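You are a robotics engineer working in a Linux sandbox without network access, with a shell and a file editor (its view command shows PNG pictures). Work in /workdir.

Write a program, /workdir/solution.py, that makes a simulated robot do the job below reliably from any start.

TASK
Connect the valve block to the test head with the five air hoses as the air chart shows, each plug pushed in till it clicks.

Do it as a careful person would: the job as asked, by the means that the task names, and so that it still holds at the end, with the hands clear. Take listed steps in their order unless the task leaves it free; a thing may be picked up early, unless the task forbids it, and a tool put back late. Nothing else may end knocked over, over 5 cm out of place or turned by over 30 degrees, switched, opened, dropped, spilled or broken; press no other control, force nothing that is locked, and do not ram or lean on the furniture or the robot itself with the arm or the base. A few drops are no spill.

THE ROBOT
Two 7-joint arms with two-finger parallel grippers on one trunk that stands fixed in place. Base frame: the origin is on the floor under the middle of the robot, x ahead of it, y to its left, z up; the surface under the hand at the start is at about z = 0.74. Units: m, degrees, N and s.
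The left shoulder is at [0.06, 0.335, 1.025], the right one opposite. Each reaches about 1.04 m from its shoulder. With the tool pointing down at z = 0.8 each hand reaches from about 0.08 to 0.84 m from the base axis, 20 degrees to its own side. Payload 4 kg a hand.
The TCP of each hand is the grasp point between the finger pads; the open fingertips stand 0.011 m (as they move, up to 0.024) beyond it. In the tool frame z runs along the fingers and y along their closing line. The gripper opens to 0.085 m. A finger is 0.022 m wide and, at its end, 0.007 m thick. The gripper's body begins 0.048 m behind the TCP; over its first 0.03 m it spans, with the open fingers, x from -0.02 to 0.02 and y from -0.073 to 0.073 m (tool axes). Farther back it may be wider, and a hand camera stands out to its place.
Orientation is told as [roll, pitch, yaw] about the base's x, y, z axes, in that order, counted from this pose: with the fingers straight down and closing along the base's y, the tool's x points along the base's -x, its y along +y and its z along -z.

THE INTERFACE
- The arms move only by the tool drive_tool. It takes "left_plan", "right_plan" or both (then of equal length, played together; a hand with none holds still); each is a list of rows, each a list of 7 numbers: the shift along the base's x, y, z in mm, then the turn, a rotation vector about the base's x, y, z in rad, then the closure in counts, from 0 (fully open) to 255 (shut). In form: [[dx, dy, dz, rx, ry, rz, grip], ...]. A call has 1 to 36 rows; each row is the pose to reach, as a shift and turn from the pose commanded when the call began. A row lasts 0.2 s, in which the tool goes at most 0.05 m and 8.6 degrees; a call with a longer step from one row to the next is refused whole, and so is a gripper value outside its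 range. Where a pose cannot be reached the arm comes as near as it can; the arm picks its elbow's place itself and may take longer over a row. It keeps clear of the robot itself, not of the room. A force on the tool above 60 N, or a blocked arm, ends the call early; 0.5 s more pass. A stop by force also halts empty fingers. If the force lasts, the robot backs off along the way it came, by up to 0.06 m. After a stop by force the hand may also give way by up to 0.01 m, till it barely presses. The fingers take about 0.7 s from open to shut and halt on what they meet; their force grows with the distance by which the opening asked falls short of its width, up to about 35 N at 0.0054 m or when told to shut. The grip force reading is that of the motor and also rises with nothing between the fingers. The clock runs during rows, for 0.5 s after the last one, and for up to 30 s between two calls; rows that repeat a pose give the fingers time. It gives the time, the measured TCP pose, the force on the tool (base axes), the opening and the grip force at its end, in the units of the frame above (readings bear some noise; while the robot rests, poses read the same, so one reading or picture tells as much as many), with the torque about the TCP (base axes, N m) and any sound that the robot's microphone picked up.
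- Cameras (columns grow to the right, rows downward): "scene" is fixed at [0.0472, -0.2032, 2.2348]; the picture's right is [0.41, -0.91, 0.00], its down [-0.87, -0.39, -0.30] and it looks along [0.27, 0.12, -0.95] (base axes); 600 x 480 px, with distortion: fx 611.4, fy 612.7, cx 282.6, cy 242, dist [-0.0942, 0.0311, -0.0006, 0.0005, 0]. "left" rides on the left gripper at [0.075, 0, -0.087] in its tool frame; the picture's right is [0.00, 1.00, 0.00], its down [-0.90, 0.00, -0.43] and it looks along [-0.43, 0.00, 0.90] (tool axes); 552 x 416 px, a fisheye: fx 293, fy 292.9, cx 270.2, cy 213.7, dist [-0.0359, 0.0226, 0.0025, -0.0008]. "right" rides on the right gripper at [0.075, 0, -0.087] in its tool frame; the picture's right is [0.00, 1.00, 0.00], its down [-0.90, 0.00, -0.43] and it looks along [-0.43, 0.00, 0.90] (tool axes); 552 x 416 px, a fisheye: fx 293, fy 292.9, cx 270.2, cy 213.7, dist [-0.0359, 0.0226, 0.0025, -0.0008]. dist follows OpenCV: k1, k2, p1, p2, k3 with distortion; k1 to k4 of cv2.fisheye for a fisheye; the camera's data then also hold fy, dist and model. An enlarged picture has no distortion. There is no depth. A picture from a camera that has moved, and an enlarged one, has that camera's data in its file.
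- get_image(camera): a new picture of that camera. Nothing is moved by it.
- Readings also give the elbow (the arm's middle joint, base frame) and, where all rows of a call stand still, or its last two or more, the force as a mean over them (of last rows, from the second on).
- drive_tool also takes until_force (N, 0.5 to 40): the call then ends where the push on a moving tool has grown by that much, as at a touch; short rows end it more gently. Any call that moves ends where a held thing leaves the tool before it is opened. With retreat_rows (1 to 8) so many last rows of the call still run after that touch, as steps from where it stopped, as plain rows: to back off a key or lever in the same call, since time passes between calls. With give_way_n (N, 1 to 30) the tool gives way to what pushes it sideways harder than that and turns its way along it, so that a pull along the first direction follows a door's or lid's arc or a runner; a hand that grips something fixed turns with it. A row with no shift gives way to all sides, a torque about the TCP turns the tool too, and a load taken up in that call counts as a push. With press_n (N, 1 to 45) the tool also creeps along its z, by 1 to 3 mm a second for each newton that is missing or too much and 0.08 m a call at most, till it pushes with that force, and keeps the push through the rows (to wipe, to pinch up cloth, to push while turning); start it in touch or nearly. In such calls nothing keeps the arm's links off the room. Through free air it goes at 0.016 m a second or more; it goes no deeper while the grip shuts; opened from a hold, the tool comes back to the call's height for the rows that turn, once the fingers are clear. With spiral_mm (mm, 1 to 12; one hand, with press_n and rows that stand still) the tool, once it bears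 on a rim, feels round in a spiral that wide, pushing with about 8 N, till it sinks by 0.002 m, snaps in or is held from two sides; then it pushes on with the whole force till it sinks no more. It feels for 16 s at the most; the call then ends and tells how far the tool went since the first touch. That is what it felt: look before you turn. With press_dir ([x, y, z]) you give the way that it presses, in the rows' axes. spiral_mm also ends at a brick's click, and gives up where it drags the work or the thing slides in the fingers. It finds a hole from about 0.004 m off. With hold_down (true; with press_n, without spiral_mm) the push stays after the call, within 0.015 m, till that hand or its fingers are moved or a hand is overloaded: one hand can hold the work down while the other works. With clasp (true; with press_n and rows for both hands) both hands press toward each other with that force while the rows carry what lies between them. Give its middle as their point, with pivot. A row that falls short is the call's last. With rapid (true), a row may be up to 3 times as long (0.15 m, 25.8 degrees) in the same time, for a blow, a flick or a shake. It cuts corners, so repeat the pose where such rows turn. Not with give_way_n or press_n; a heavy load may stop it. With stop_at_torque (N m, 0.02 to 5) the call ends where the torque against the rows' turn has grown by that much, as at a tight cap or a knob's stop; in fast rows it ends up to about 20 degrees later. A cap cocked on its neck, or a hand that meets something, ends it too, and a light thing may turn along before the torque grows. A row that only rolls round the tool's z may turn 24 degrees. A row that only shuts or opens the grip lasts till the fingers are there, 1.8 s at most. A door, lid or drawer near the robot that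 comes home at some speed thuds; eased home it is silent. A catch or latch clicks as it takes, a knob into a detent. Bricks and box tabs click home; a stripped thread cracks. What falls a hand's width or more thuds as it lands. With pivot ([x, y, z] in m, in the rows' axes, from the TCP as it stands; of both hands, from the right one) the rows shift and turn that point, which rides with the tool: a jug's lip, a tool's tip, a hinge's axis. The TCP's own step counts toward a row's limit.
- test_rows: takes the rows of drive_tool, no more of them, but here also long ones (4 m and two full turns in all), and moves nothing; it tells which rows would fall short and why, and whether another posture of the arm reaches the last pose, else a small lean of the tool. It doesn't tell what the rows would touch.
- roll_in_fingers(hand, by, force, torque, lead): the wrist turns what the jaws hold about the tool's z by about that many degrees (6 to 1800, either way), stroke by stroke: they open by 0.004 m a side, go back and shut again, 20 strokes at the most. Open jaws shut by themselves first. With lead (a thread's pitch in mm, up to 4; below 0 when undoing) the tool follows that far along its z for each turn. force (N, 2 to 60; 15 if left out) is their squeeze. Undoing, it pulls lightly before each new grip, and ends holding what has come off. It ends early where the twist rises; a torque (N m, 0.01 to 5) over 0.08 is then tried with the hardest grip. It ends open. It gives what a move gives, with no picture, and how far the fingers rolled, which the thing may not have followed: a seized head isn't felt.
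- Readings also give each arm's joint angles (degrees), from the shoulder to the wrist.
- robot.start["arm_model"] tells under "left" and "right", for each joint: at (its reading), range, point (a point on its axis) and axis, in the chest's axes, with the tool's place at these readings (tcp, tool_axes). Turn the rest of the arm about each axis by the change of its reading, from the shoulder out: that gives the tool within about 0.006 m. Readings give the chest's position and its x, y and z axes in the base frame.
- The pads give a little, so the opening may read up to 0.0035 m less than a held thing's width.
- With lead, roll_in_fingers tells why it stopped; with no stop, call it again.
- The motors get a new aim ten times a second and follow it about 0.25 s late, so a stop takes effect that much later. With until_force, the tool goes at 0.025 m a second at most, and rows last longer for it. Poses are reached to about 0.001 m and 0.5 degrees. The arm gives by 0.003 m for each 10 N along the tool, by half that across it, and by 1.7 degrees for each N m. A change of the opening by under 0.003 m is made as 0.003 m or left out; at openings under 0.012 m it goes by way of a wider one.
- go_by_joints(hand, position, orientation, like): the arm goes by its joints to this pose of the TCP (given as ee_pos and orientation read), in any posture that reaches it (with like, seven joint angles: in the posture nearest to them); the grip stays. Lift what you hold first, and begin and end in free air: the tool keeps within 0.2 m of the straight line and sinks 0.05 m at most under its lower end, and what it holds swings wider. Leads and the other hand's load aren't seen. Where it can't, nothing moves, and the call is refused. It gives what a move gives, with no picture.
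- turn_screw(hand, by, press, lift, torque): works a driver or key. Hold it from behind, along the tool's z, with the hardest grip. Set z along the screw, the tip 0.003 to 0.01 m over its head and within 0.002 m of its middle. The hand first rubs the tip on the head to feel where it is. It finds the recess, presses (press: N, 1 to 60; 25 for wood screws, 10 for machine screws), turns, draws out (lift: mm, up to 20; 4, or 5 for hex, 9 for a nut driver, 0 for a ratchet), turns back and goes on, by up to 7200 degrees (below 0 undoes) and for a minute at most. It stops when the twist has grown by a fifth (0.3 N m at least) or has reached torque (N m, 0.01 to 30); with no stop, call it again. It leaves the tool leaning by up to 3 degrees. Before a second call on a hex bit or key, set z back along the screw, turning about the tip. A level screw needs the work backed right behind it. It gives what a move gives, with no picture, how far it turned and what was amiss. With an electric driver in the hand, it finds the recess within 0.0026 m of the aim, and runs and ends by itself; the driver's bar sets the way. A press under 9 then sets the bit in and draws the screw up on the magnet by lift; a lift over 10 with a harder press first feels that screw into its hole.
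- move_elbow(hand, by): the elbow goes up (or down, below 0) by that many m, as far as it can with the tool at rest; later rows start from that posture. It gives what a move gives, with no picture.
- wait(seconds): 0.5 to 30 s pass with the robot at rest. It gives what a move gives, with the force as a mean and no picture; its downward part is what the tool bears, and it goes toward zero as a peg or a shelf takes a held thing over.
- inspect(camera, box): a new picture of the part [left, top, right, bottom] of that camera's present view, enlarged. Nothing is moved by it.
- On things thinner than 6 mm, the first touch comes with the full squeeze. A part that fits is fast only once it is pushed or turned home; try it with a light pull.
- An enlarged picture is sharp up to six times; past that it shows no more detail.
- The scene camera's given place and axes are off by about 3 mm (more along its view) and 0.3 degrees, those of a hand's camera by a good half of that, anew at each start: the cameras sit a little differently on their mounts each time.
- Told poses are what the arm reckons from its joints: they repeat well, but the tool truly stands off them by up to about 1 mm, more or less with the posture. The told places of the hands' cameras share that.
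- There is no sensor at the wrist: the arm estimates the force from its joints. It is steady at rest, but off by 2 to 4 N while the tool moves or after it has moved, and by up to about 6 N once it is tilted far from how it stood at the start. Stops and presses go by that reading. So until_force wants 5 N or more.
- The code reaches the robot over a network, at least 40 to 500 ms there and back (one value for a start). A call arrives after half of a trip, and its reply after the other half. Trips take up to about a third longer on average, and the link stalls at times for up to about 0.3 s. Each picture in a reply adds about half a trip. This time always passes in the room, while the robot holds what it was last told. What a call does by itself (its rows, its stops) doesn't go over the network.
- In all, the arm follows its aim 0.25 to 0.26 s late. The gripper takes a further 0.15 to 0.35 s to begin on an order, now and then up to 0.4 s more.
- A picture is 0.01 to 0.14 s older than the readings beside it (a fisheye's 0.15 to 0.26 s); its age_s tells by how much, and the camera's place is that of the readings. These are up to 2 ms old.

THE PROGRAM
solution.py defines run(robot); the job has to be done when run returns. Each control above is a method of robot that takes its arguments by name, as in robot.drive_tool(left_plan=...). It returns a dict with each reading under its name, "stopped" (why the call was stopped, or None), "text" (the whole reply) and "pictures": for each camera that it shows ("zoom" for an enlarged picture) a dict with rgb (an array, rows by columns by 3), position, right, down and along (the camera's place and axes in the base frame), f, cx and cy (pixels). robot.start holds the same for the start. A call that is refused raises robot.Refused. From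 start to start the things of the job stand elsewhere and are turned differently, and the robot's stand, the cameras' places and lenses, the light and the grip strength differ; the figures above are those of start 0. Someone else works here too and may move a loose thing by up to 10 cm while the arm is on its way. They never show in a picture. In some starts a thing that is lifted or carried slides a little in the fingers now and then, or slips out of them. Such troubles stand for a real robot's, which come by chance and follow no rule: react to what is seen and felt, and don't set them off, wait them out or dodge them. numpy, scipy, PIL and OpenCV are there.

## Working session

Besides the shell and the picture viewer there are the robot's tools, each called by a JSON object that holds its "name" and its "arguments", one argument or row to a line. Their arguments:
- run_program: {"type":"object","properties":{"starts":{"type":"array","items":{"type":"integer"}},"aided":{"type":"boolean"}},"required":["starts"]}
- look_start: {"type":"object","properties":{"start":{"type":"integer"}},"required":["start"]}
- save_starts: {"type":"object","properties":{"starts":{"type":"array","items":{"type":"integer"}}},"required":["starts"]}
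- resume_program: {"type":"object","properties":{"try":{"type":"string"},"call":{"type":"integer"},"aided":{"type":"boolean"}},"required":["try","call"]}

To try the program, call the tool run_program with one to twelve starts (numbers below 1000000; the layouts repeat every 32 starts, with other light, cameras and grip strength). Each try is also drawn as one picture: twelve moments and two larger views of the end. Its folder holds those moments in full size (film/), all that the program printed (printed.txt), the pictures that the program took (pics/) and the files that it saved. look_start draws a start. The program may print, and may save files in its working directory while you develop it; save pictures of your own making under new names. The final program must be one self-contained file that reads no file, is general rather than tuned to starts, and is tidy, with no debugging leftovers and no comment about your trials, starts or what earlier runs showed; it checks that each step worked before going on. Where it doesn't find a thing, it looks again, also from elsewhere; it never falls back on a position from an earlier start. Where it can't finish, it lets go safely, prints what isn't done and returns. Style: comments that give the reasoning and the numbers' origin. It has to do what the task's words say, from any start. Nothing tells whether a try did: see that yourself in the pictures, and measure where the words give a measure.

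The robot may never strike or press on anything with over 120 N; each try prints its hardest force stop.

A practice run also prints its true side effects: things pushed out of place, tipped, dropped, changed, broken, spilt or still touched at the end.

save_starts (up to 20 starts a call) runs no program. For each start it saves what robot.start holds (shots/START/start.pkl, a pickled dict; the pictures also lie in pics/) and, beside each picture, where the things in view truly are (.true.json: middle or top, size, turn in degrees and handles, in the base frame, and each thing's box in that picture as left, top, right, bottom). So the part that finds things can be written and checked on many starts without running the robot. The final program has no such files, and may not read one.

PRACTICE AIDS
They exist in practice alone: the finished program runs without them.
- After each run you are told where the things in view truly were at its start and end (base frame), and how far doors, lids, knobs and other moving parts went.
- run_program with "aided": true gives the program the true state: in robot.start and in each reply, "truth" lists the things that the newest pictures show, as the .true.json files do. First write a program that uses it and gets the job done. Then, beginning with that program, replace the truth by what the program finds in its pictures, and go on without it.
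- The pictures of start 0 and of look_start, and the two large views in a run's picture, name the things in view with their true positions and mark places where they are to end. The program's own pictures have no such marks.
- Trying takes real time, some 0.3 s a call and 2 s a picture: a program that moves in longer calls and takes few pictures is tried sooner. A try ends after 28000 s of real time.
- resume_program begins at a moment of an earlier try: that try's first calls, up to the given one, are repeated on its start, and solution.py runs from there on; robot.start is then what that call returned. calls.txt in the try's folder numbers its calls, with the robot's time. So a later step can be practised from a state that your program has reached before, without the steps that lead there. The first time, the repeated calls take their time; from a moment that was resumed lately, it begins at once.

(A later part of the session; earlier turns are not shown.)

```bash
cd /workdir; ls; wc -l src/*.py dev/*.py; cat src/10_core.py src/20_ports.py
```

```text
base_exp.py
build.sh
dev
exp1.py
exp2.py
geo.py
mont.py
pics
runs
shots
solution.py
src
src_v1
src_v2
start0
t1.py
t10.py
t11.py
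t12.py
t13.py
t14.py
t15.py
t16.py
t17.py
t2.py
t3.py
t4.py
t5.py
t6.py
t7.py
t8.py
t9.py
view
   142 src/10_core.py
    81 src/20_ports.py
    99 src/25_chart.py
   230 src/30_map.py
   102 src/35_plug.py
   377 src/40_plan.py
   165 src/50_arms.py
   456 src/60_job.py
    66 dev/collect.py
    62 dev/data.py
     7 dev/exp_collect.py
    25 dev/exp_droop.py
    15 dev/log.py
    63 dev/rec.py
    54 dev/replay.py
    10 dev/show.py
  1954 total
from collections import Counter, defaultdict, namedtuple
from itertools import permutations

import cv2
import numpy as np
from scipy import ndimage, optimize, sparse
from scipy.sparse import csgraph
from scipy.spatial.transform import Rotation

HANDS = ("left", "right")
SIDE = {"left": 1.0, "right": -1.0}
UP = np.array([0.0, 0.0, 1.0])

# ---- The robot (m), from its description unless said otherwise ----
BENCH_Z = 0.74                                  # first guess; the ports' height refines it
TOOL_DOWN = np.diag([-1.0, 1.0, -1.0])          # tool axes at orientation [0, 0, 0]
MOUNT = np.array([0.075, 0.0, -0.087])          # hand camera in the tool frame
FINGERTIP = 0.0237                              # beyond the TCP when nearly shut
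OPEN, SHUT = 0, 255
SHOULDER = np.array([0.06, 0.335, 1.025])       # the left one
WRIST = 0.31                                    # behind the TCP
NEAREST = 0.242                                 # the folded elbow keeps the wrist 0.234 from the shoulder
# The grey side strip of an open finger pad, measured in the hand cameras' pictures:
# its plane (tool x), the y of its middle, its width and the z of its rear end.
STRIP_X, STRIP_Y, STRIP_WIDTH, STRIP_REAR = 0.011, 0.04683, 0.0052, -0.026

# ---- The parts (m), measured in close pictures ----
PORT_PITCH = 0.036
PORT_HEIGHT = 0.052                             # bore above the bench
COUPLER_LENGTH, COUPLER_RADIUS = 0.018, 0.011
# Along a plug from its tip: steel nipple, steel hex, coloured sleeve, its taper.
NIPPLE_END, HEX_END, SLEEVE_END, PLUG_END = 0.0128, 0.020, 0.040, 0.0464
SLEEVE_RADIUS, TAPER_RADIUS, HOSE_RADIUS = 0.0078, 0.0047, 0.003
HOSE_LENGTH = 0.527                             # between the plugs
# The pads (22 mm wide) grip the sleeve alone: on the hex's corners a plug swivels and jams.
GRIP_AT = 0.0335
# Hue of each hose (degrees) once the bench's own colour is divided out; white has none.
HUES = {"red": 0.0, "yellow": 44.0, "green": 123.0, "blue": 219.0}
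COLOURS = (*HUES, "white")
# Boxes round each fixture: inward from, inward to, half width, height (from the middle port).
VALVE_BLOCK = [(COUPLER_LENGTH, 0.074, 0.098, 0.108), (COUPLER_LENGTH - 0.004, 0.06, 0.116, 0.008)]
TEST_HEAD = [(COUPLER_LENGTH, 0.042, 0.098, 0.095), (COUPLER_LENGTH - 0.004, 0.05, 0.116, 0.008),
             (0.05, 0.235, 0.128, 0.02), (0.055, 0.235, 0.118, 0.1), (0.06, 0.235, 0.06, 0.225)]


def unit(v):
    return v / (np.linalg.norm(v, axis=-1, keepdims=True) + 1e-12)


def heading(yaw, pitch=0.0):
    """Unit vector at this yaw and this rise above the level (rad)."""
    return np.array([np.cos(yaw) * np.cos(pitch), np.sin(yaw) * np.cos(pitch), np.sin(pitch)])


def ramp(value, low, high):
    return np.clip((value - low) / (high - low), 0.0, 1.0)


def peak_at(values, places):
    """Place of the highest value, refined by a parabola through its neighbours."""
    i = int(np.argmax(values[1:-1])) + 1
    a, b, c = values[i - 1:i + 2]
    return places[i] + np.clip(0.5 * (a - c) / (a - 2 * b + c - 1e-12), -1, 1) * (places[1] - places[0])


def counts(opening):
    """Gripper value for an opening: 85 mm over 255 counts, linear within 0.3 mm."""
    return int(round(255 * (1 - opening / 0.085)))


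# ======================================================================== cameras

class View:
    """A hand camera's picture with its geometry and the pose of the tool that took it."""

    # Camera axes (right, down, along) in the tool frame: it leans by 25.48 degrees.
    LEAN = np.radians(25.48)
    IN_TOOL = np.array([[0, 1, 0], [-np.cos(LEAN), 0, -np.sin(LEAN)], [-np.sin(LEAN), 0, np.cos(LEAN)]])

    def __init__(self, picture, offset=np.zeros(3), mount=MOUNT, balance=np.ones(3)):
        self.rgb = np.asarray(picture["rgb"], np.float32)
        self.balance = balance                          # the grey bench's tint in this camera
        u, _, vt = np.linalg.svd(np.array([picture[k] for k in ("right", "down", "along")], float))
        self.axes = u @ vt
        self.tool_axes = self.axes.T @ self.IN_TOOL
        self.tcp = np.asarray(picture["position"], float) - self.tool_axes @ MOUNT - offset
        self.position = self.tcp + self.tool_axes @ mount
        self.focal = np.array([picture["f"], picture.get("fy", picture["f"])])
        self.centre = np.array([picture["cx"], picture["cy"]])
        self.fisheye = np.asarray(picture["dist"]) if picture.get("model") == "fisheye" else None

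    def _bend(self, angle):
        return np.polyval(np.r_[self.fisheye[::-1], 1.0], angle * angle)

    def project(self, points):
        c = (np.asarray(points) - self.position) @ self.axes.T
        if self.fisheye is None:
            return c[..., :2] / np.maximum(c[..., 2:], 1e-6) * self.focal + self.centre
        radius = np.hypot(c[..., 0], c[..., 1]) + 1e-12
        angle = np.arctan2(radius, c[..., 2])
        return c[..., :2] * (angle * self._bend(angle) / radius)[..., None] * self.focal + self.centre

    def rays(self, pixels):
        """Unit rays (base frame) through pixels of an enlarged picture."""
        flat = (np.asarray(pixels, float) - self.centre) / self.focal
        return unit(np.concatenate([flat, np.ones_like(flat[..., :1])], -1)) @ self.axes

    def sample(self, points, image=None):
        """The picture (or an image derived from it) at a 2-d array of points; 0 outside."""
        pixels = self.project(points).astype(np.float32)
        return cv2.remap(self.rgb if image is None else image, pixels[..., 0], pixels[..., 1], cv2.INTER_LINEAR)

    def from_tool(self, points):
        return np.asarray(points) @ self.tool_axes.T + self.tcp

    def to_tool(self, points):
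        return (np.asarray(points) - self.tcp) @ self.tool_axes


def measure_mount(view):
    """The camera's true place in the tool frame, from a picture of the open fingers.

    The picture is laid on the plane of the pads' grey side strips. A camera that sits
    nearer to that plane than told shows them further apart; the other two errors shift them.
    """
    ys, zs = np.arange(0.036, 0.058, 0.0001), np.arange(-0.036, -0.004, 0.0001)
    width = int(round(STRIP_WIDTH / 0.0001))
    middles, rears = [], []
    for side in (-1, 1):
        z, y = np.meshgrid(zs, side * ys, indexing="ij")
        grey = view.sample(view.from_tool(np.stack([np.full_like(y, STRIP_X), y, z], -1))).mean(2)
        slope = ndimage.gaussian_filter1d(grey[zs > -0.019].mean(0), 3, order=1)
        rise, fall = slope[:-width], -slope[width:]
        middle = peak_at(np.minimum(rise, fall) + 0.5 * (rise + fall), ys) + STRIP_WIDTH / 2
        along = ndimage.gaussian_filter1d(grey[:, abs(ys - middle) < 0.0017].mean(1), 4, order=1)
        middles.append(side * middle)
        rears.append(peak_at(along[zs < -0.018], zs))
    scale = (middles[1] - middles[0]) / (2 * STRIP_Y)
    mount = np.array([STRIP_X + (MOUNT[0] - STRIP_X) / scale, -np.mean(middles) / scale,
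                      STRIP_REAR - (np.mean(rears) - MOUNT[2]) / scale])
    plausible = abs(rears[0] - rears[1]) < 0.002 and np.linalg.norm(mount - MOUNT) < 0.009
    return mount if plausible else None


# ======================================================================== ports

class Row:
    """Five ports side by side; index 0 is the leftmost. 'inward' is the way a plug goes in."""

    def __init__(self, middle, yaw):
        self.middle, self.yaw = np.array(middle, float), float(yaw)
        self.inward = heading(yaw)
        self.leftward = heading(yaw + np.pi / 2)
        self.ports = self.middle + np.outer(2 - np.arange(5), self.leftward) * PORT_PITCH
        self.boxes = []                                 # the fixture's bulk, once its kind is known

    def local(self, points):
        """Points as (inward, leftward, up) from the middle port's mouth."""
        return (np.asarray(points) - self.middle) @ np.array([self.inward, self.leftward, UP]).T


def brassiness(rgb):
    """About 0.6 on brass (and yellow), 0 or less on grey and blue."""
    return (np.minimum(rgb[..., 0], 1.25 * rgb[..., 1]) - rgb[..., 2]) / (rgb.max(-1) + 20)


def find_rows(view):
    """Rough rows of five brass couplers in a wide picture, as (score, Row), best first."""
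    step = 0.003
    x, y = np.meshgrid(np.arange(0.35, 0.9, step), np.arange(-0.6, 0.6, step), indexing="ij")
    # Seen from above and in front, a coupler's blob lies about 8 mm behind its mouth.
    points = np.stack([x + 0.008, y, np.full_like(x, BENCH_Z + PORT_HEIGHT)], -1)
    brass = cv2.blur(view.sample(points, np.maximum(brassiness(view.rgb), 0)), (3, 5))
    best, best_yaw = np.zeros_like(brass), np.zeros_like(brass)
    for yaw in np.radians(np.arange(-20, 21, 2.5)):
        def shifted(k):
            return ndimage.shift(brass, k * PORT_PITCH / step * heading(yaw + np.pi / 2)[:2], order=1)
        # All five teeth of the comb must be brass and the gaps between them not.
        score = np.min([shifted(k) for k in range(-2, 3)], 0) - np.mean([shifted(k + 0.5) for k in range(-2, 2)], 0)
        best_yaw[score > best] = yaw
        best = np.maximum(best, score)
    peaks = np.argwhere((best == ndimage.maximum_filter(best, 41)) & (best > 0.08))
    found = [(best[i, j], Row([x[i, j], y[i, j], BENCH_Z + PORT_HEIGHT], best_yaw[i, j])) for i, j in peaks]
    return sorted(found, key=lambda f: -f[0])


def find_bores(view):
    """Pixel centres of the bores in an enlarged picture: dark ellipses ringed by brass."""
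    rgb = cv2.GaussianBlur(view.rgb, (0, 0), 0.8)
    brass = brassiness(rgb) > 0.25
    solid = ndimage.binary_fill_holes(brass)
    labels, _ = ndimage.label(solid & ~brass)
    bores = []
    for number, box in enumerate(ndimage.find_objects(labels), 1):
        # The bore's inner wall may shine like brass, so take the hull of its steel lip.
        hull = cv2.convexHull(np.argwhere(labels[box] == number)[:, ::-1].astype(np.int32))
        moments = cv2.moments(hull)
        if moments["m00"] < 40:
            continue
        inside = cv2.fillConvexPoly(np.zeros(labels[box].shape, np.uint8), hull, 1) > 0
        middle = np.array([moments["m10"], moments["m01"]]) / moments["m00"] + [box[1].start, box[0].start]
        if np.percentile(rgb[box][inside].mean(-1), 40) < 0.6 * np.median(rgb[brass].mean(-1)):
            bores.append(middle)
    return np.array(bores).reshape(-1, 2)


def fit_row(row, views):
    """The row that fits the bores seen in close views; None if they don't form one."""
    seen = [(view, bores) for view in views for bores in [find_bores(view)] if len(bores) >= 3]
    if len(seen) < 2:
        return None

    def misses(p):
        ports = Row(p[:3], p[3]).ports
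        gaps = [view.project(ports)[:, None] - bores for view, bores in seen]
        return np.concatenate([g[np.arange(5), np.linalg.norm(g, axis=2).argmin(1)] for g in gaps])

    p = np.r_[row.middle, row.yaw]
    for softness in (10.0, 1.0):
        p = optimize.least_squares(lambda q: misses(q).ravel(), p, loss="cauchy", f_scale=softness,
                                   x_scale=[0.001, 0.001, 0.001, 0.01]).x
    hit = (np.linalg.norm(misses(p), axis=1) < 2.5).reshape(-1, 5)
    return Row(p[:3], p[3]) if hit.any(0).all() and (hit.sum(1) >= 3).sum() >= 2 else None
```

```bash
cd /workdir; cat src/50_arms.py src/60_job.py
```

```text
# ======================================================================== motion

class Pose:
    """A tool pose: TCP, yaw (rad, not wrapped), then pitch and roll in the yawed frame."""

    def __init__(self, position, yaw=0.0, pitch=0.0, roll=0.0):
        self.position = np.array(position, float)
        self.angles = np.array([yaw, pitch, roll], float)

    @property
    def rotation(self):
        return Rotation.from_euler("ZYX", self.angles)

    @property
    def axes(self):
        return self.rotation.as_matrix() @ TOOL_DOWN

    def moved(self, shift):
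        return Pose(self.position + shift, *self.angles)

    def at_height(self, z):
        return self.moved((z - self.position[2]) * UP)

    def backed(self, distance):
        """Drawn back along the fingers."""
        return self.moved(self.rotation.apply(distance * UP))

    def turned(self, angles, pivot):
        """With these changes of yaw, pitch and roll, turned about that point."""
        turn = Pose(pivot, *(self.angles + angles))
        return turn.moved((turn.rotation * self.rotation.inv()).apply(self.position - pivot))

    def toward(self, other, share):
        return Pose(self.position + share * (other.position - self.position),
                    *(self.angles + share * (other.angles - self.angles)))


class Setback(Exception):
    """A step didn't work out; the hands are freed and the bench is surveyed anew."""


class Arms:
    """Moves the hands by absolute poses and keeps the latest readings."""

    MAX_ROWS = 36

    def __init__(self, robot):
        self.robot = robot
        self.reading = robot.start
        self.grip = {hand: OPEN for hand in HANDS}
        self.clicks = 0
        self.offset, self.mount, self.balance = {}, {}, {}
        for hand in HANDS:
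            picture = robot.start["pictures"][hand]
            # Camera places and TCP readings differ by a small fixed shift; work in the TCP's frame.
            self.offset[hand] = View(picture).tcp - self.pose(hand).position
            self.mount[hand], self.balance[hand] = MOUNT, np.ones(3)

    def pose(self, hand):
        rotation = Rotation.from_euler("xyz", self.reading[hand + "_orientation"], degrees=True)
        yaw, pitch, roll = rotation.as_euler("ZYX")
        return Pose(self.reading[hand + "_ee_pos"], self.wrist_yaw(hand, yaw), pitch, roll)

    @staticmethod
    def wrist_yaw(hand, yaw):
        """The yaw as this wrist gets there: it turns 300 degrees outward, but only 30 inward."""
        return SIDE[hand] * ((SIDE[hand] * yaw + np.pi / 4) % (2 * np.pi) - np.pi / 4)

    def width(self, hand):
        return self.reading[hand + "_width"]

    def ask(self, control, **arguments):
        try:
            reply = getattr(self.robot, control)(**arguments)
        except self.robot.Refused as refusal:
            raise Setback(f"{control} was refused: {refusal}") from refusal
        self.clicks += str(reply.get("heard")).count("snap")
        return reply

    def call(self, control, **arguments):
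        self.reading = self.ask(control, **arguments)
        return self.reading

    def rows(self, hand, poses):
        """drive_tool rows for these poses, counted from where the tool is now."""
        now = self.pose(hand)
        return [[*map(float, 1000 * (p.position - now.position)),
                 *map(float, (p.rotation * now.rotation.inv()).as_rotvec()), self.grip[hand]] for p in poses]

    def move(self, paths, step=0.04, **options):
        """Takes each hand through its waypoints (as many for each); raises if it doesn't get there."""
        tracks = {hand: [self.pose(hand)] for hand in paths}
        for leg in zip(*paths.values()):
            starts = [tracks[hand][-1] for hand in paths]
            count = 1 + int(max(max(np.linalg.norm(b.position - a.position) / step,
                                    np.linalg.norm(b.angles - a.angles) / np.radians(7.5))
                                for a, b in zip(starts, leg)))
            for hand, a, b in zip(paths, starts, leg):
                tracks[hand] += [a.toward(b, k / count) for k in range(1, count + 1)]
        # The last pose is repeated so that readings and pictures show the arm at rest.
        tracks = {hand: track[1:] + track[-1:] for hand, track in tracks.items()}
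        total = len(next(iter(tracks.values())))
        self.keep_apart([tracks.get(hand, [self.pose(hand)] * total) for hand in HANDS])
        # A row's turn is a rotation vector, so a call must stay well under half a turn.
        first = 0
        while first < total:
            last = first + 1
            while last < min(total, first + self.MAX_ROWS) and all(
                    abs(track[last].angles[0] - track[first].angles[0]) < 2.5 for track in tracks.values()):
                last += 1
            plans = {hand + "_plan": self.rows(hand, track[first:last]) for hand, track in tracks.items()}
            if self.call("drive_tool", **plans, **options)["stopped"]:
                raise Setback(self.reading["stopped"])
            first = last
        for hand, track in tracks.items():
            now, goal = self.pose(hand), track[-1]
            if (np.linalg.norm(now.position - goal.position) > 0.008
                    or (now.rotation * goal.rotation.inv()).magnitude() > np.radians(4)):
                raise Setback(f"the {hand} hand fell short of {goal.position.round(3)}")

    def keep_apart(self, tracks):
        """The robot doesn't keep its two grippers off each other, so refuse what brings them together."""
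        def gap(poses):
            left, right = (p.position + p.rotation.apply(GRIPPER - FINGERTIP * UP) for p in poses)
            return np.linalg.norm(left[:, None] - right, axis=-1).min()

        allowed = min(0.04, gap([self.pose(hand) for hand in HANDS]) - 0.002)
        if any(gap(poses) < allowed for poses in zip(*tracks)):
            raise Setback("the hands would meet")

    def relax(self, hand):
        """Gives way until the hand no longer presses, so that it stands where it is told to."""
        for _ in range(4):
            force = np.array(self.reading[hand + "_force"])
            if np.linalg.norm(force) < 6:               # readings are off by up to 4 N
                break
            # Pressing level, the arm stands off its aim by about half a millimetre per newton.
            self.call("drive_tool", **{hand + "_plan": [[*(0.5 * force).tolist(), 0, 0, 0, self.grip[hand]]] * 2})

    def set_grip(self, values):
        self.grip.update(values)
        self.call("drive_tool", **{hand + "_plan": [[0, 0, 0, 0, 0, 0, value]] * 2 for hand, value in values.items()})

    def view(self, hand, picture):
        return View(picture, self.offset[hand], self.mount[hand], self.balance[hand])

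    def look(self, hand):
        return self.view(hand, self.ask("get_image", camera=hand)["pictures"][hand])

    def enlarge(self, hand, middle, half):
        """An enlarged picture round that pixel, 'half' pixels to each side if the frame allows."""
        height, width = self.robot.start["pictures"][hand]["rgb"].shape[:2]
        half = np.minimum(half, [width / 2, height / 2])
        middle = np.clip(middle, half, [width, height] - half)
        box = [int(v) for v in (*(middle - half), *(middle + half))]
        return self.view(hand, self.ask("inspect", camera=hand, box=box)["pictures"]["zoom"])

    def look_at(self, hand, point, half):
        pose = self.pose(hand)
        right, down, along = View.IN_TOOL @ pose.axes.T
        expected = dict(self.robot.start["pictures"][hand], right=right, down=down, along=along,
                        position=pose.position + pose.axes @ MOUNT + self.offset[hand])
        return self.enlarge(hand, self.view(hand, expected).project(point), half)


# ======================================================================== the job

class Job:
    # A posture from which each wrist has its full outward turn, with the elbows up and out.
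    POSTURE = {"left": [5, 20, -32, 80, 10, 82, 143], "right": [-35, 26, -68, 85, 24, 85, 147]}
    TRAVEL = 0.15               # TCP above the bench: the fingertips clear the valves by 18 mm
    CARRY = 0.11                # with a plug: they clear the seated ones by 26 mm
    MAX_ROUNDS = 60

    def __init__(self, robot):
        self.arms = Arms(robot)
        self.rows, self.middle, self.chart = None, None, None
        self.floor = {hand: BENCH_Z for hand in HANDS}  # as each arm reckons it
        self.seated = set()                             # (hand, port) of the plugs that have clicked
        self.checked = False                            # whether all ten were then seen to be home
        self.carried = {}                               # hand: the poses it went through with a plug
        self.attempts, self.pressed = Counter(), Counter()
        self.tried = defaultdict(list)                  # colour: where its hose was gripped to be moved
        self.shifts = 0                                 # since the last hose was connected

    # ---- finding the fixtures and reading the chart ----

    def unwind(self):
        """Brings an arm that has wound itself up back into the known posture, well above the work."""
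        arms = self.arms
        wound = [hand for hand in HANDS
                 if np.abs(np.subtract(arms.reading[hand + "_joint angles"], self.POSTURE[hand])).max() > 70]
        homes = {hand: Pose([0.42, SIDE[hand] * 0.24 - 0.06, 1.14]) for hand in HANDS}
        for hand in wound:
            note("unwind", hand, arms.reading[hand + "_joint angles"])
            try:
                arms.move({side: [home] for side, home in homes.items()})
            except Setback:
                # A wound arm may run into a joint's end on the way; it need only be clear of the work.
                if arms.pose(hand).position[2] < BENCH_Z + 0.28:
                    raise
            arms.call("go_by_joints", hand=hand, position=homes[hand].position.tolist(),
                      orientation=[0, 0, 0], like=self.POSTURE[hand])
        return bool(wound)

    def calibrate(self):
        """Measures where each hand's camera truly sits, and its colour cast."""
        arms = self.arms
        for hand in HANDS:
            view = arms.view(hand, arms.robot.start["pictures"][hand])
            mount = measure_mount(view)
            if mount is None:
                mount = measure_mount(arms.look(hand))
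            arms.mount[hand] = MOUNT if mount is None else mount
            tint = np.median(view.rgb[60:200, 150:400], (0, 1))     # mostly bench, above the fingers
            arms.balance[hand] = tint / tint.mean()

    def find_fixtures(self):
        """Rough places of the two rows of ports; each hand serves the one on its side."""
        found = []
        for x, spread, pitch in ((0.44, 0.17, -15), (0.5, 0.25, -20), (0.36, 0.12, -25), (0.56, 0.33, -10)):
            self.arms.move({hand: [Pose([x, SIDE[hand] * spread - 0.06, 1.1], 0, np.radians(pitch))] for hand in HANDS})
            found += [f for hand in HANDS for f in find_rows(self.arms.look(hand)) if f[0] > 0.15]
            rows = [row for _, row in sorted(found, key=lambda f: -f[0])]
            others = [row for row in rows if abs(row.middle[1] - rows[0].middle[1]) > 5 * PORT_PITCH]
            if others:
                return dict(zip(HANDS, sorted([rows[0], others[0]], key=lambda row: -row.middle[1])))
        raise Setback("the valve block and the test head were not both found")

    def measure_ports(self, rough):
        """Each hand measures its row from close by, so that its arm's own errors cancel.

        Returns the lettering at the ports. The tool leans back to keep the fingers out of the way.
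        """
        arms = self.arms
        views, rows = {hand: [] for hand in HANDS}, {}
        for back, aside, up, pitch in ((0.05, 0, 0.098, -35), (0.03, 0, 0.083, -10), (0.07, 0.02, 0.09, -30),
                                       (0.04, -0.02, 0.1, -20)):
            arms.move({hand: [Pose(row.middle - back * row.inward + aside * row.leftward + up * UP, row.yaw,
                                   np.radians(pitch))] for hand, row in rough.items()})
            for hand, row in rough.items():
                if rows.get(hand) is None:
                    views[hand].append(arms.look_at(hand, row.middle + 0.009 * row.inward + 0.012 * UP, (140, 60)))
                    rows[hand] = fit_row(row, views[hand])
            if None not in rows.values():
                break
        else:
            raise Setback("the ports could not be measured")
        for hand, row in rows.items():
            face = views[hand][0].sample((row.ports[:4] + row.ports[1:])[None] / 2 + COUPLER_LENGTH * row.inward)
            row.boxes = TEST_HEAD if np.median(face[..., 2] / face[..., 0]) > 1.35 else VALVE_BLOCK    # the head is blue
        self.rows = rows
        self.middle = np.mean([row.middle for row in rows.values()], 0)
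        self.floor = {hand: row.middle[2] - PORT_HEIGHT for hand, row in rows.items()}
        return {hand: port_labels(rows[hand], views[hand][0]) for hand in HANDS}

    def find_chart(self, labels):
        """Looks for the chart behind the fixtures, from several places if need be."""
        arms = self.arms
        self.go_to_survey()
        for hand, aside, up in (("left", 0.26, 0.36), ("left", 0.16, 0.42), ("left", 0.38, 0.36),
                                ("right", -0.2, 0.38), ("left", 0.26, 0.46), ("right", -0.36, 0.38)):
            place = [self.middle[0] - 0.07, self.middle[1] + aside, self.floor[hand] + up]
            arms.move({hand: [Pose(place, 0, np.radians(-40))]})
            bars = find_bars(arms.look(hand))
            if bars is not None:
                low, high = np.vstack(bars).min(0), np.vstack(bars).max(0)
                # The labels stand out by half a bar's length on each side.
                self.chart = read_chart(arms.enlarge(hand, (low + high) / 2, 1.1 * (high - low).max()), labels)
                if self.chart:
                    return
        raise Setback("the air chart could not be read")

    # ---- surveying ----

    def height(self, hand, above):
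        return self.floor[hand] + above

    def rise(self, hands=HANDS):
        """Takes these hands straight up to where they can travel."""
        poses = {hand: self.arms.pose(hand) for hand in hands}
        low = {hand: [pose.at_height(self.height(hand, self.TRAVEL))] for hand, pose in poses.items()
               if pose.position[2] < self.height(hand, self.TRAVEL - 0.005)}
        if low:
            self.arms.move(low)

    def go_to_survey(self, shift=(0.0, 0.0)):
        """From here the two cameras see the bench from its front edge to the ports."""
        self.rise()
        self.arms.grip = {hand: OPEN for hand in HANDS}
        paths = {hand: [Pose([self.middle[0] - 0.15 + shift[0], self.middle[1] + SIDE[hand] * (0.23 + shift[1]),
                              self.height(hand, 0.3)])] for hand in HANDS}
< truncated lines 295-334 >
... {}
        for hand, plug in plugs.items():
            pose = self.grip_pose(hand, plug.point, plug.yaw, GRIP_OPENING).backed(0.125).moved(MOUNT[0] * plug.axis)
            while fixture_gap(self.rows, self.seated, placed(GRIPPER, pose.position - FINGERTIP * UP, plug.yaw)).min() < 0.012:
                pose = pose.backed(0.02)
            poses[hand] = pose
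        self.approach(poses)
        found = {}
        for hand, plug in plugs.items():
            guess = Plug([*plug.point[:2], self.height(hand, SLEEVE_RADIUS)], plug.yaw)
            found[hand] = fit_lying_plug([self.arms.look_at(hand, guess.at(0.027), 60)], colour, guess)
            if found[hand].score < 0.6:
                raise Setback(f"the {colour} plug no longer lies where it was seen")
        return found

    def take(self, poses, opening):
        """Lowers the hands into these poses and shuts them. Returns the poses they grip in."""
        arms, on_plug = self.arms, opening == GRIP_OPENING
        arms.grip.update({hand: counts(opening) for hand in poses})
        paths = {}
        for hand, pose in poses.items():
            above = pose.backed(self.height(hand, self.TRAVEL) - pose.position[2])
            paths[hand] = [above.at_height(max(arms.pose(hand).position[2], above.position[2])), above, pose.backed(0.025)]
        arms.move(paths, step=0.025)
        for hand, pose in poses.items():
            try:
                arms.move({hand: [pose]}, step=0.005, until_force=10)
            except Setback:
                # A finger that stands on a neighbouring hose still reaches below a plug's middle.
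                if arms.pose(hand).position[2] - pose.position[2] > (0.0045 if on_plug else 0.002):
                    raise
        arms.set_grip({hand: SHUT for hand in poses})
        low, high = (0.0135, 0.0172) if on_plug else (0.0015, 0.008)
        for hand in poses:
            if not low < arms.width(hand) < high:
                raise Setback(f"the {hand} fingers shut on {1000 * arms.width(hand):.1f} mm")
        return {hand: arms.pose(hand) for hand in poses}

    def let_go(self, hands):
        """Opens just enough to clear a sleeve and not the neighbours, and rises."""
        self.arms.set_grip({hand: counts(GRIP_OPENING) for hand in hands})
        for hand in hands:
            self.carried.pop(hand, None)
        self.rise(hands)

    def carry(self, paths):
        """Moves what is held, gently enough to stop before a caught hose unlatches a plug (11 N)."""
        try:
            self.arms.move(paths, step=0.02, until_force=8)
        except Setback:
            for hand, path in paths.items():
                now = self.arms.pose(hand).position
                self.carried[hand] += path[:int(np.argmin([np.linalg.norm(p.position - now) for p in path]))]
            raise
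        for hand, path in paths.items():
            self.carried[hand] += path

    def free_hands(self):
        """After a setback: lays down what is held, back along the way it came, and rises."""
        held = {hand: path[::-1] for hand, path in self.carried.items() if self.arms.width(hand) > 0.0015}
        try:
            if len(held) < 2:
                self.let_go([hand for hand in HANDS if hand not in held])
            if held:
                legs = max(len(path) for path in held.values())
                self.arms.move({hand: path[:1] * (legs - len(path)) + path for hand, path in held.items()},
                               step=0.02, until_force=12)
        finally:
            if held:
                self.let_go(list(held))

    # ---- moving a plug aside, and connecting a hose ----

    def shift(self, shift):
        """Moves a hose a little, lifted over its neighbours, so that the plugs can be gripped cleanly."""
        grip, hand = shift.grip, shift.grip.hand
        self.shifts += 1
        self.tried[shift.colour].append(flat(grip.point))
        pose = self.grip_pose(hand, grip.point, grip.yaw, grip.opening)
        self.approach({hand: pose.backed(0.125)})
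        start = self.take({hand: pose}, grip.opening)[hand]
        goal = Pose(start.position + shift.move, *(start.angles + [shift.turn, 0, 0]))
        # It is laid down from a hose's thickness up, in case another one lies there.
        self.carried[hand] = [start.moved(0.004 * UP)]
        self.carry({hand: [start.moved(0.025 * UP), goal.moved(0.025 * UP)]})
        del self.carried[hand]
        self.arms.move({hand: [goal.moved(0.005 * UP)]}, until_force=8)
        self.let_go([hand])

    def connect(self, colour, plugs):
        """Picks up the hose's loose plugs, one in each hand, and plugs them in."""
        plugs = self.look_at_plugs(colour, plugs)
        starts = self.take({hand: self.grip_pose(hand, plug.point, plug.yaw, GRIP_OPENING)
                            for hand, plug in plugs.items()}, GRIP_OPENING)
        ports = {hand: self.port(colour, hand) for hand in HANDS}
        paths, holds = {}, {}
        for hand, start in starts.items():
            row = self.rows[hand]
            holds[hand] = Plug([0, 0, self.height(hand, SLEEVE_RADIUS) - start.position[2]], 0.0)
            ready = Pose(ports[hand] - 0.075 * row.inward, row.yaw).at_height(self.height(hand, self.CARRY))
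            if hand == "right":                         # it waits its turn clear of the left hand
                ready.position[1] = min(ready.position[1], ports["left"][1] - 0.185)
            # Lift with slack and draw the hose out from under seated plugs while it is still low.
            # Then turn the plug ahead of bringing it in, so that the hose bows out in one clean loop.
            lifted = start.moved(0.03 * UP - 0.01 * heading(start.angles[0]))
            drawn = Pose(lifted.toward(ready, 0.1).position, *lifted.toward(ready, 0.2).angles)
            bent = Pose(lifted.toward(ready, 0.3).position, *lifted.toward(ready, 0.55).angles)
            bent = bent.at_height(ready.position[2])
            for pose in (drawn, bent):
                pose.position[0] = min(pose.position[0], ready.position[0] - 0.02)
            self.carried[hand] = [start.moved(0.004 * UP)]
            paths[hand] = [lifted, drawn, bent, ready]
        self.carry(paths)
        for hand in starts:
            self.insert(colour, hand, holds[hand])
            self.let_go([hand])
            for path in self.carried.values():
                # Should the second plug have to be laid down again, it is now on a tether.
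                for pose in path:
                    pose.position[1] = np.clip(pose.position[1], *(ports[hand][1] + np.array([-0.42, 0.42])))
                self.arms.move({hand: [self.arms.pose(hand).moved([-0.02, 0.08 * SIDE[hand], 0.03])]})

    def port(self, colour, hand):
        return self.rows[hand].ports[self.chart[colour][hand]]

    def insert(self, colour, hand, hold):
        """Pushes the held plug home. 'hold' is its place from the TCP with the tool upright at yaw 0."""
        arms, row, port = self.arms, self.rows[hand], self.port(colour, hand)

        def stand_off(above):
            # The push will tip the tool forward by 1.7 degrees; the hose's weight tips the plug back.
            tip = Pose(port - 0.015 * row.inward + above * UP, row.yaw, hold.pitch - np.radians(0.7))
            return tip.moved(-tip.rotation.apply(hold.at(0.0)))

        # A plug latches at about 20 N and begins to slide in the fingers at about 30.
        for force in (25, 28, 30):
            # From here the camera sees the steel nipple against the brass coupler.
            pose = stand_off(0.024)
            arms.move({hand: [pose.at_height(max(arms.pose(hand).position[2], pose.position[2])), pose]}, step=0.025)
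            hold = self.measure_hold(colour, hand, hold)
            arms.move({hand: [stand_off(0.0)]}, step=0.015)
            if self.push_home(colour, hand, hold, force):
                return
            arms.move({hand: [arms.pose(hand).moved(-0.025 * row.inward)]}, step=0.01)
        raise Setback(f"the {colour} plug didn't click in")

    def push_home(self, colour, hand, hold, force):
        """Feels for the bore and pushes until the latch clicks; tells whether it did."""
        arms, row, port = self.arms, self.rows[hand], self.port(colour, hand)
        clicks = arms.clicks

        def tip():
            pose = arms.pose(hand)
            return pose.position + pose.rotation.apply(hold.at(0.0))

        def press(turn, shares, **options):
            rows = [[0, 0, 0, *np.radians(share * turn).tolist(), SHUT] for share in shares]
            arms.call("drive_tool", **{hand + "_plan": rows}, press_n=force, press_dir=row.inward.tolist(),
                      pivot=(tip() - 0.004 * row.inward - arms.pose(hand).position).tolist(), **options)
            note("press", colour, hand, 1000 * row.local(tip() - port + row.middle), np.degrees(arms.pose(hand).angles), arms.clicks - clicks, str(arms.reading["stopped"])[-60:-50], true_hold(colour, arms.pose(hand)))

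        press(np.zeros(3), [0, 0, 0], spiral_mm=6)
        # A nipple that is cocked by over 2 degrees jams half way in; rocking it under the push frees it.
        for pitch, yaw in ((-3, 0), (-3, 0), (6, 0), (3, 0), (-4, 3), (0, -6)):
            if arms.clicks > clicks or (tip() - port) @ row.inward < 0.003 or arms.width(hand) < 0.012:
                break
            press(pitch * row.leftward + yaw * UP, [0, 0, 0, 1 / 3, 2 / 3, 1, 1, 1])
        arms.relax(hand)
        if arms.clicks > clicks:
            self.seated.add((hand, self.chart[colour][hand]))
            self.carried.pop(hand, None)
        return arms.clicks > clicks

    def measure_hold(self, colour, hand, hold):
        pose = self.arms.pose(hand)
        if self.arms.width(hand) < 0.012:
            raise Setback(f"the {colour} plug slipped out of the {hand} hand")
        guess = Plug(pose.position + pose.rotation.apply(hold.point), pose.angles[0], hold.pitch - pose.angles[1])
        self.arms.look_at(hand, guess.at(0.025), 75)
        note("hold", colour, hand, hold.point * 1000, true_hold(colour, pose))
        return hold

    # ---- checking ----

    def check_seats(self):
        """Looks at all ten plugs, since a tug on a hose can unlatch one without a sound.

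        One that stands out is pushed home again; one that has gone counts as loose.
        """
        arms = self.arms
        unsure, found = [(colour, hand) for colour in COLOURS for hand in HANDS], {}
        for back, aside in ((0.01, 0.0), (0.03, 0.04), (0.03, -0.04)):
            arms.grip = {hand: OPEN for hand in HANDS}
            self.approach({hand: Pose(row.middle - back * row.inward + aside * row.leftward, row.yaw)
                           .at_height(self.height(hand, self.TRAVEL)) for hand, row in self.rows.items()})
            for colour, hand in list(unsure):
                row = self.rows[hand]
                home = Plug(self.port(colour, hand) - (GRIP_AT - NIPPLE_END) * row.inward, row.yaw)
                plug = fit_seated_plug(arms.look_at(hand, home.at(0.03), 50), colour, home)
                note("seat", colour, hand, 1000 * (plug.point - home.point), plug.score)
                if plug.score > 0.5:
                    unsure.remove((colour, hand))
                    found[colour, hand] = plug, (plug.point - home.point) @ row.inward
            if not unsure:
                break
        # The plugs of a row share most of their error; one by one they scatter by 0.5 mm.
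        proud = []
        for (colour, hand), (plug, depth) in found.items():
            usual = np.median([other for (_, side), (_, other) in found.items() if side == hand])
            if depth < max(usual - 0.0014, -0.002) - 0.0005 * self.pressed[colour, hand]:
                proud.append((colour, hand, plug))
        self.seated -= {(hand, self.chart[colour][hand]) for colour, hand in unsure}
        self.checked = not unsure and not proud
        for colour, hand, plug in proud:
            self.pressed[colour, hand] += 1
            hold = Plug([0, 0, -0.0175], 0.0)
            pose = Pose(plug.point - hold.point, self.rows[hand].yaw)
            self.approach({hand: pose.at_height(self.height(hand, self.TRAVEL))})
            self.take({hand: pose}, GRIP_OPENING)
            self.push_home(colour, hand, hold, 28)
            self.let_go([hand])

    # ---- the whole ----

    def missing(self):
        return [(colour, hand) for colour, ports in self.chart.items() for hand in HANDS
                if (hand, ports[hand]) not in self.seated]

    def work_round(self):
        """Surveys the bench, then connects a hose or first moves one out of harm's way."""
        layout = self.survey()
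        if not layout.hoses:
            raise Setback(f"no {layout.unseen[0]} hose is to be seen")
        colour = layout.next_hose(self.attempts)
        # While no hose can be taken the moves grow bolder; while one can, each must promise more.
        shift = layout.best_shift(self.tried, 1.0 if colour else 0.8 ** self.shifts)
        note("round", colour, layout.troubles(layout.costs).min(), shift, layout=layout, shift=shift)
        if shift and (colour is None or shift.gain > 0.2 + 0.06 * self.shifts):
            self.shift(shift)
        elif colour:
            self.attempts[colour] += 1
            self.connect(colour, layout.plugs[colour])
            self.shifts = 0
        else:
            raise Setback("none of the loose hoses can be gripped")

    def do(self):
        """Works in rounds; each begins with free hands and a fresh look."""
        tidy = True
        for _ in range(self.MAX_ROUNDS):
            try:
                if not tidy:
                    self.free_hands()
                    tidy = True
                if not self.chart:
                    self.rise()
                    self.unwind()
                    self.calibrate()
                    self.find_chart(self.measure_ports(self.find_fixtures()))
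                elif self.missing():
                    self.work_round()
                elif not self.checked:
                    self.check_seats()
                else:
                    break
            except Setback as trouble:
                print("Trying again:", trouble)
                tidy = False
        try:
            if not tidy:
                self.free_hands()
            if self.rows:
                self.go_to_survey()
        except Setback as trouble:
            print("The hands could not be drawn clear:", trouble)


def run(robot):
    job = Job(robot)
    job.do()
    if job.checked:
        print("All five hoses are connected as the chart shows.")
    elif not job.chart:
        print("Not done: the ports and the chart could not be made out; no hose is connected.")
    elif job.missing():
        print("Not done:", ", ".join(f"the {colour} hose's {hand} plug" for colour, hand in job.missing()))
    else:
        print("Not done: all plugs clicked, but not all were then seen to be home.")
```

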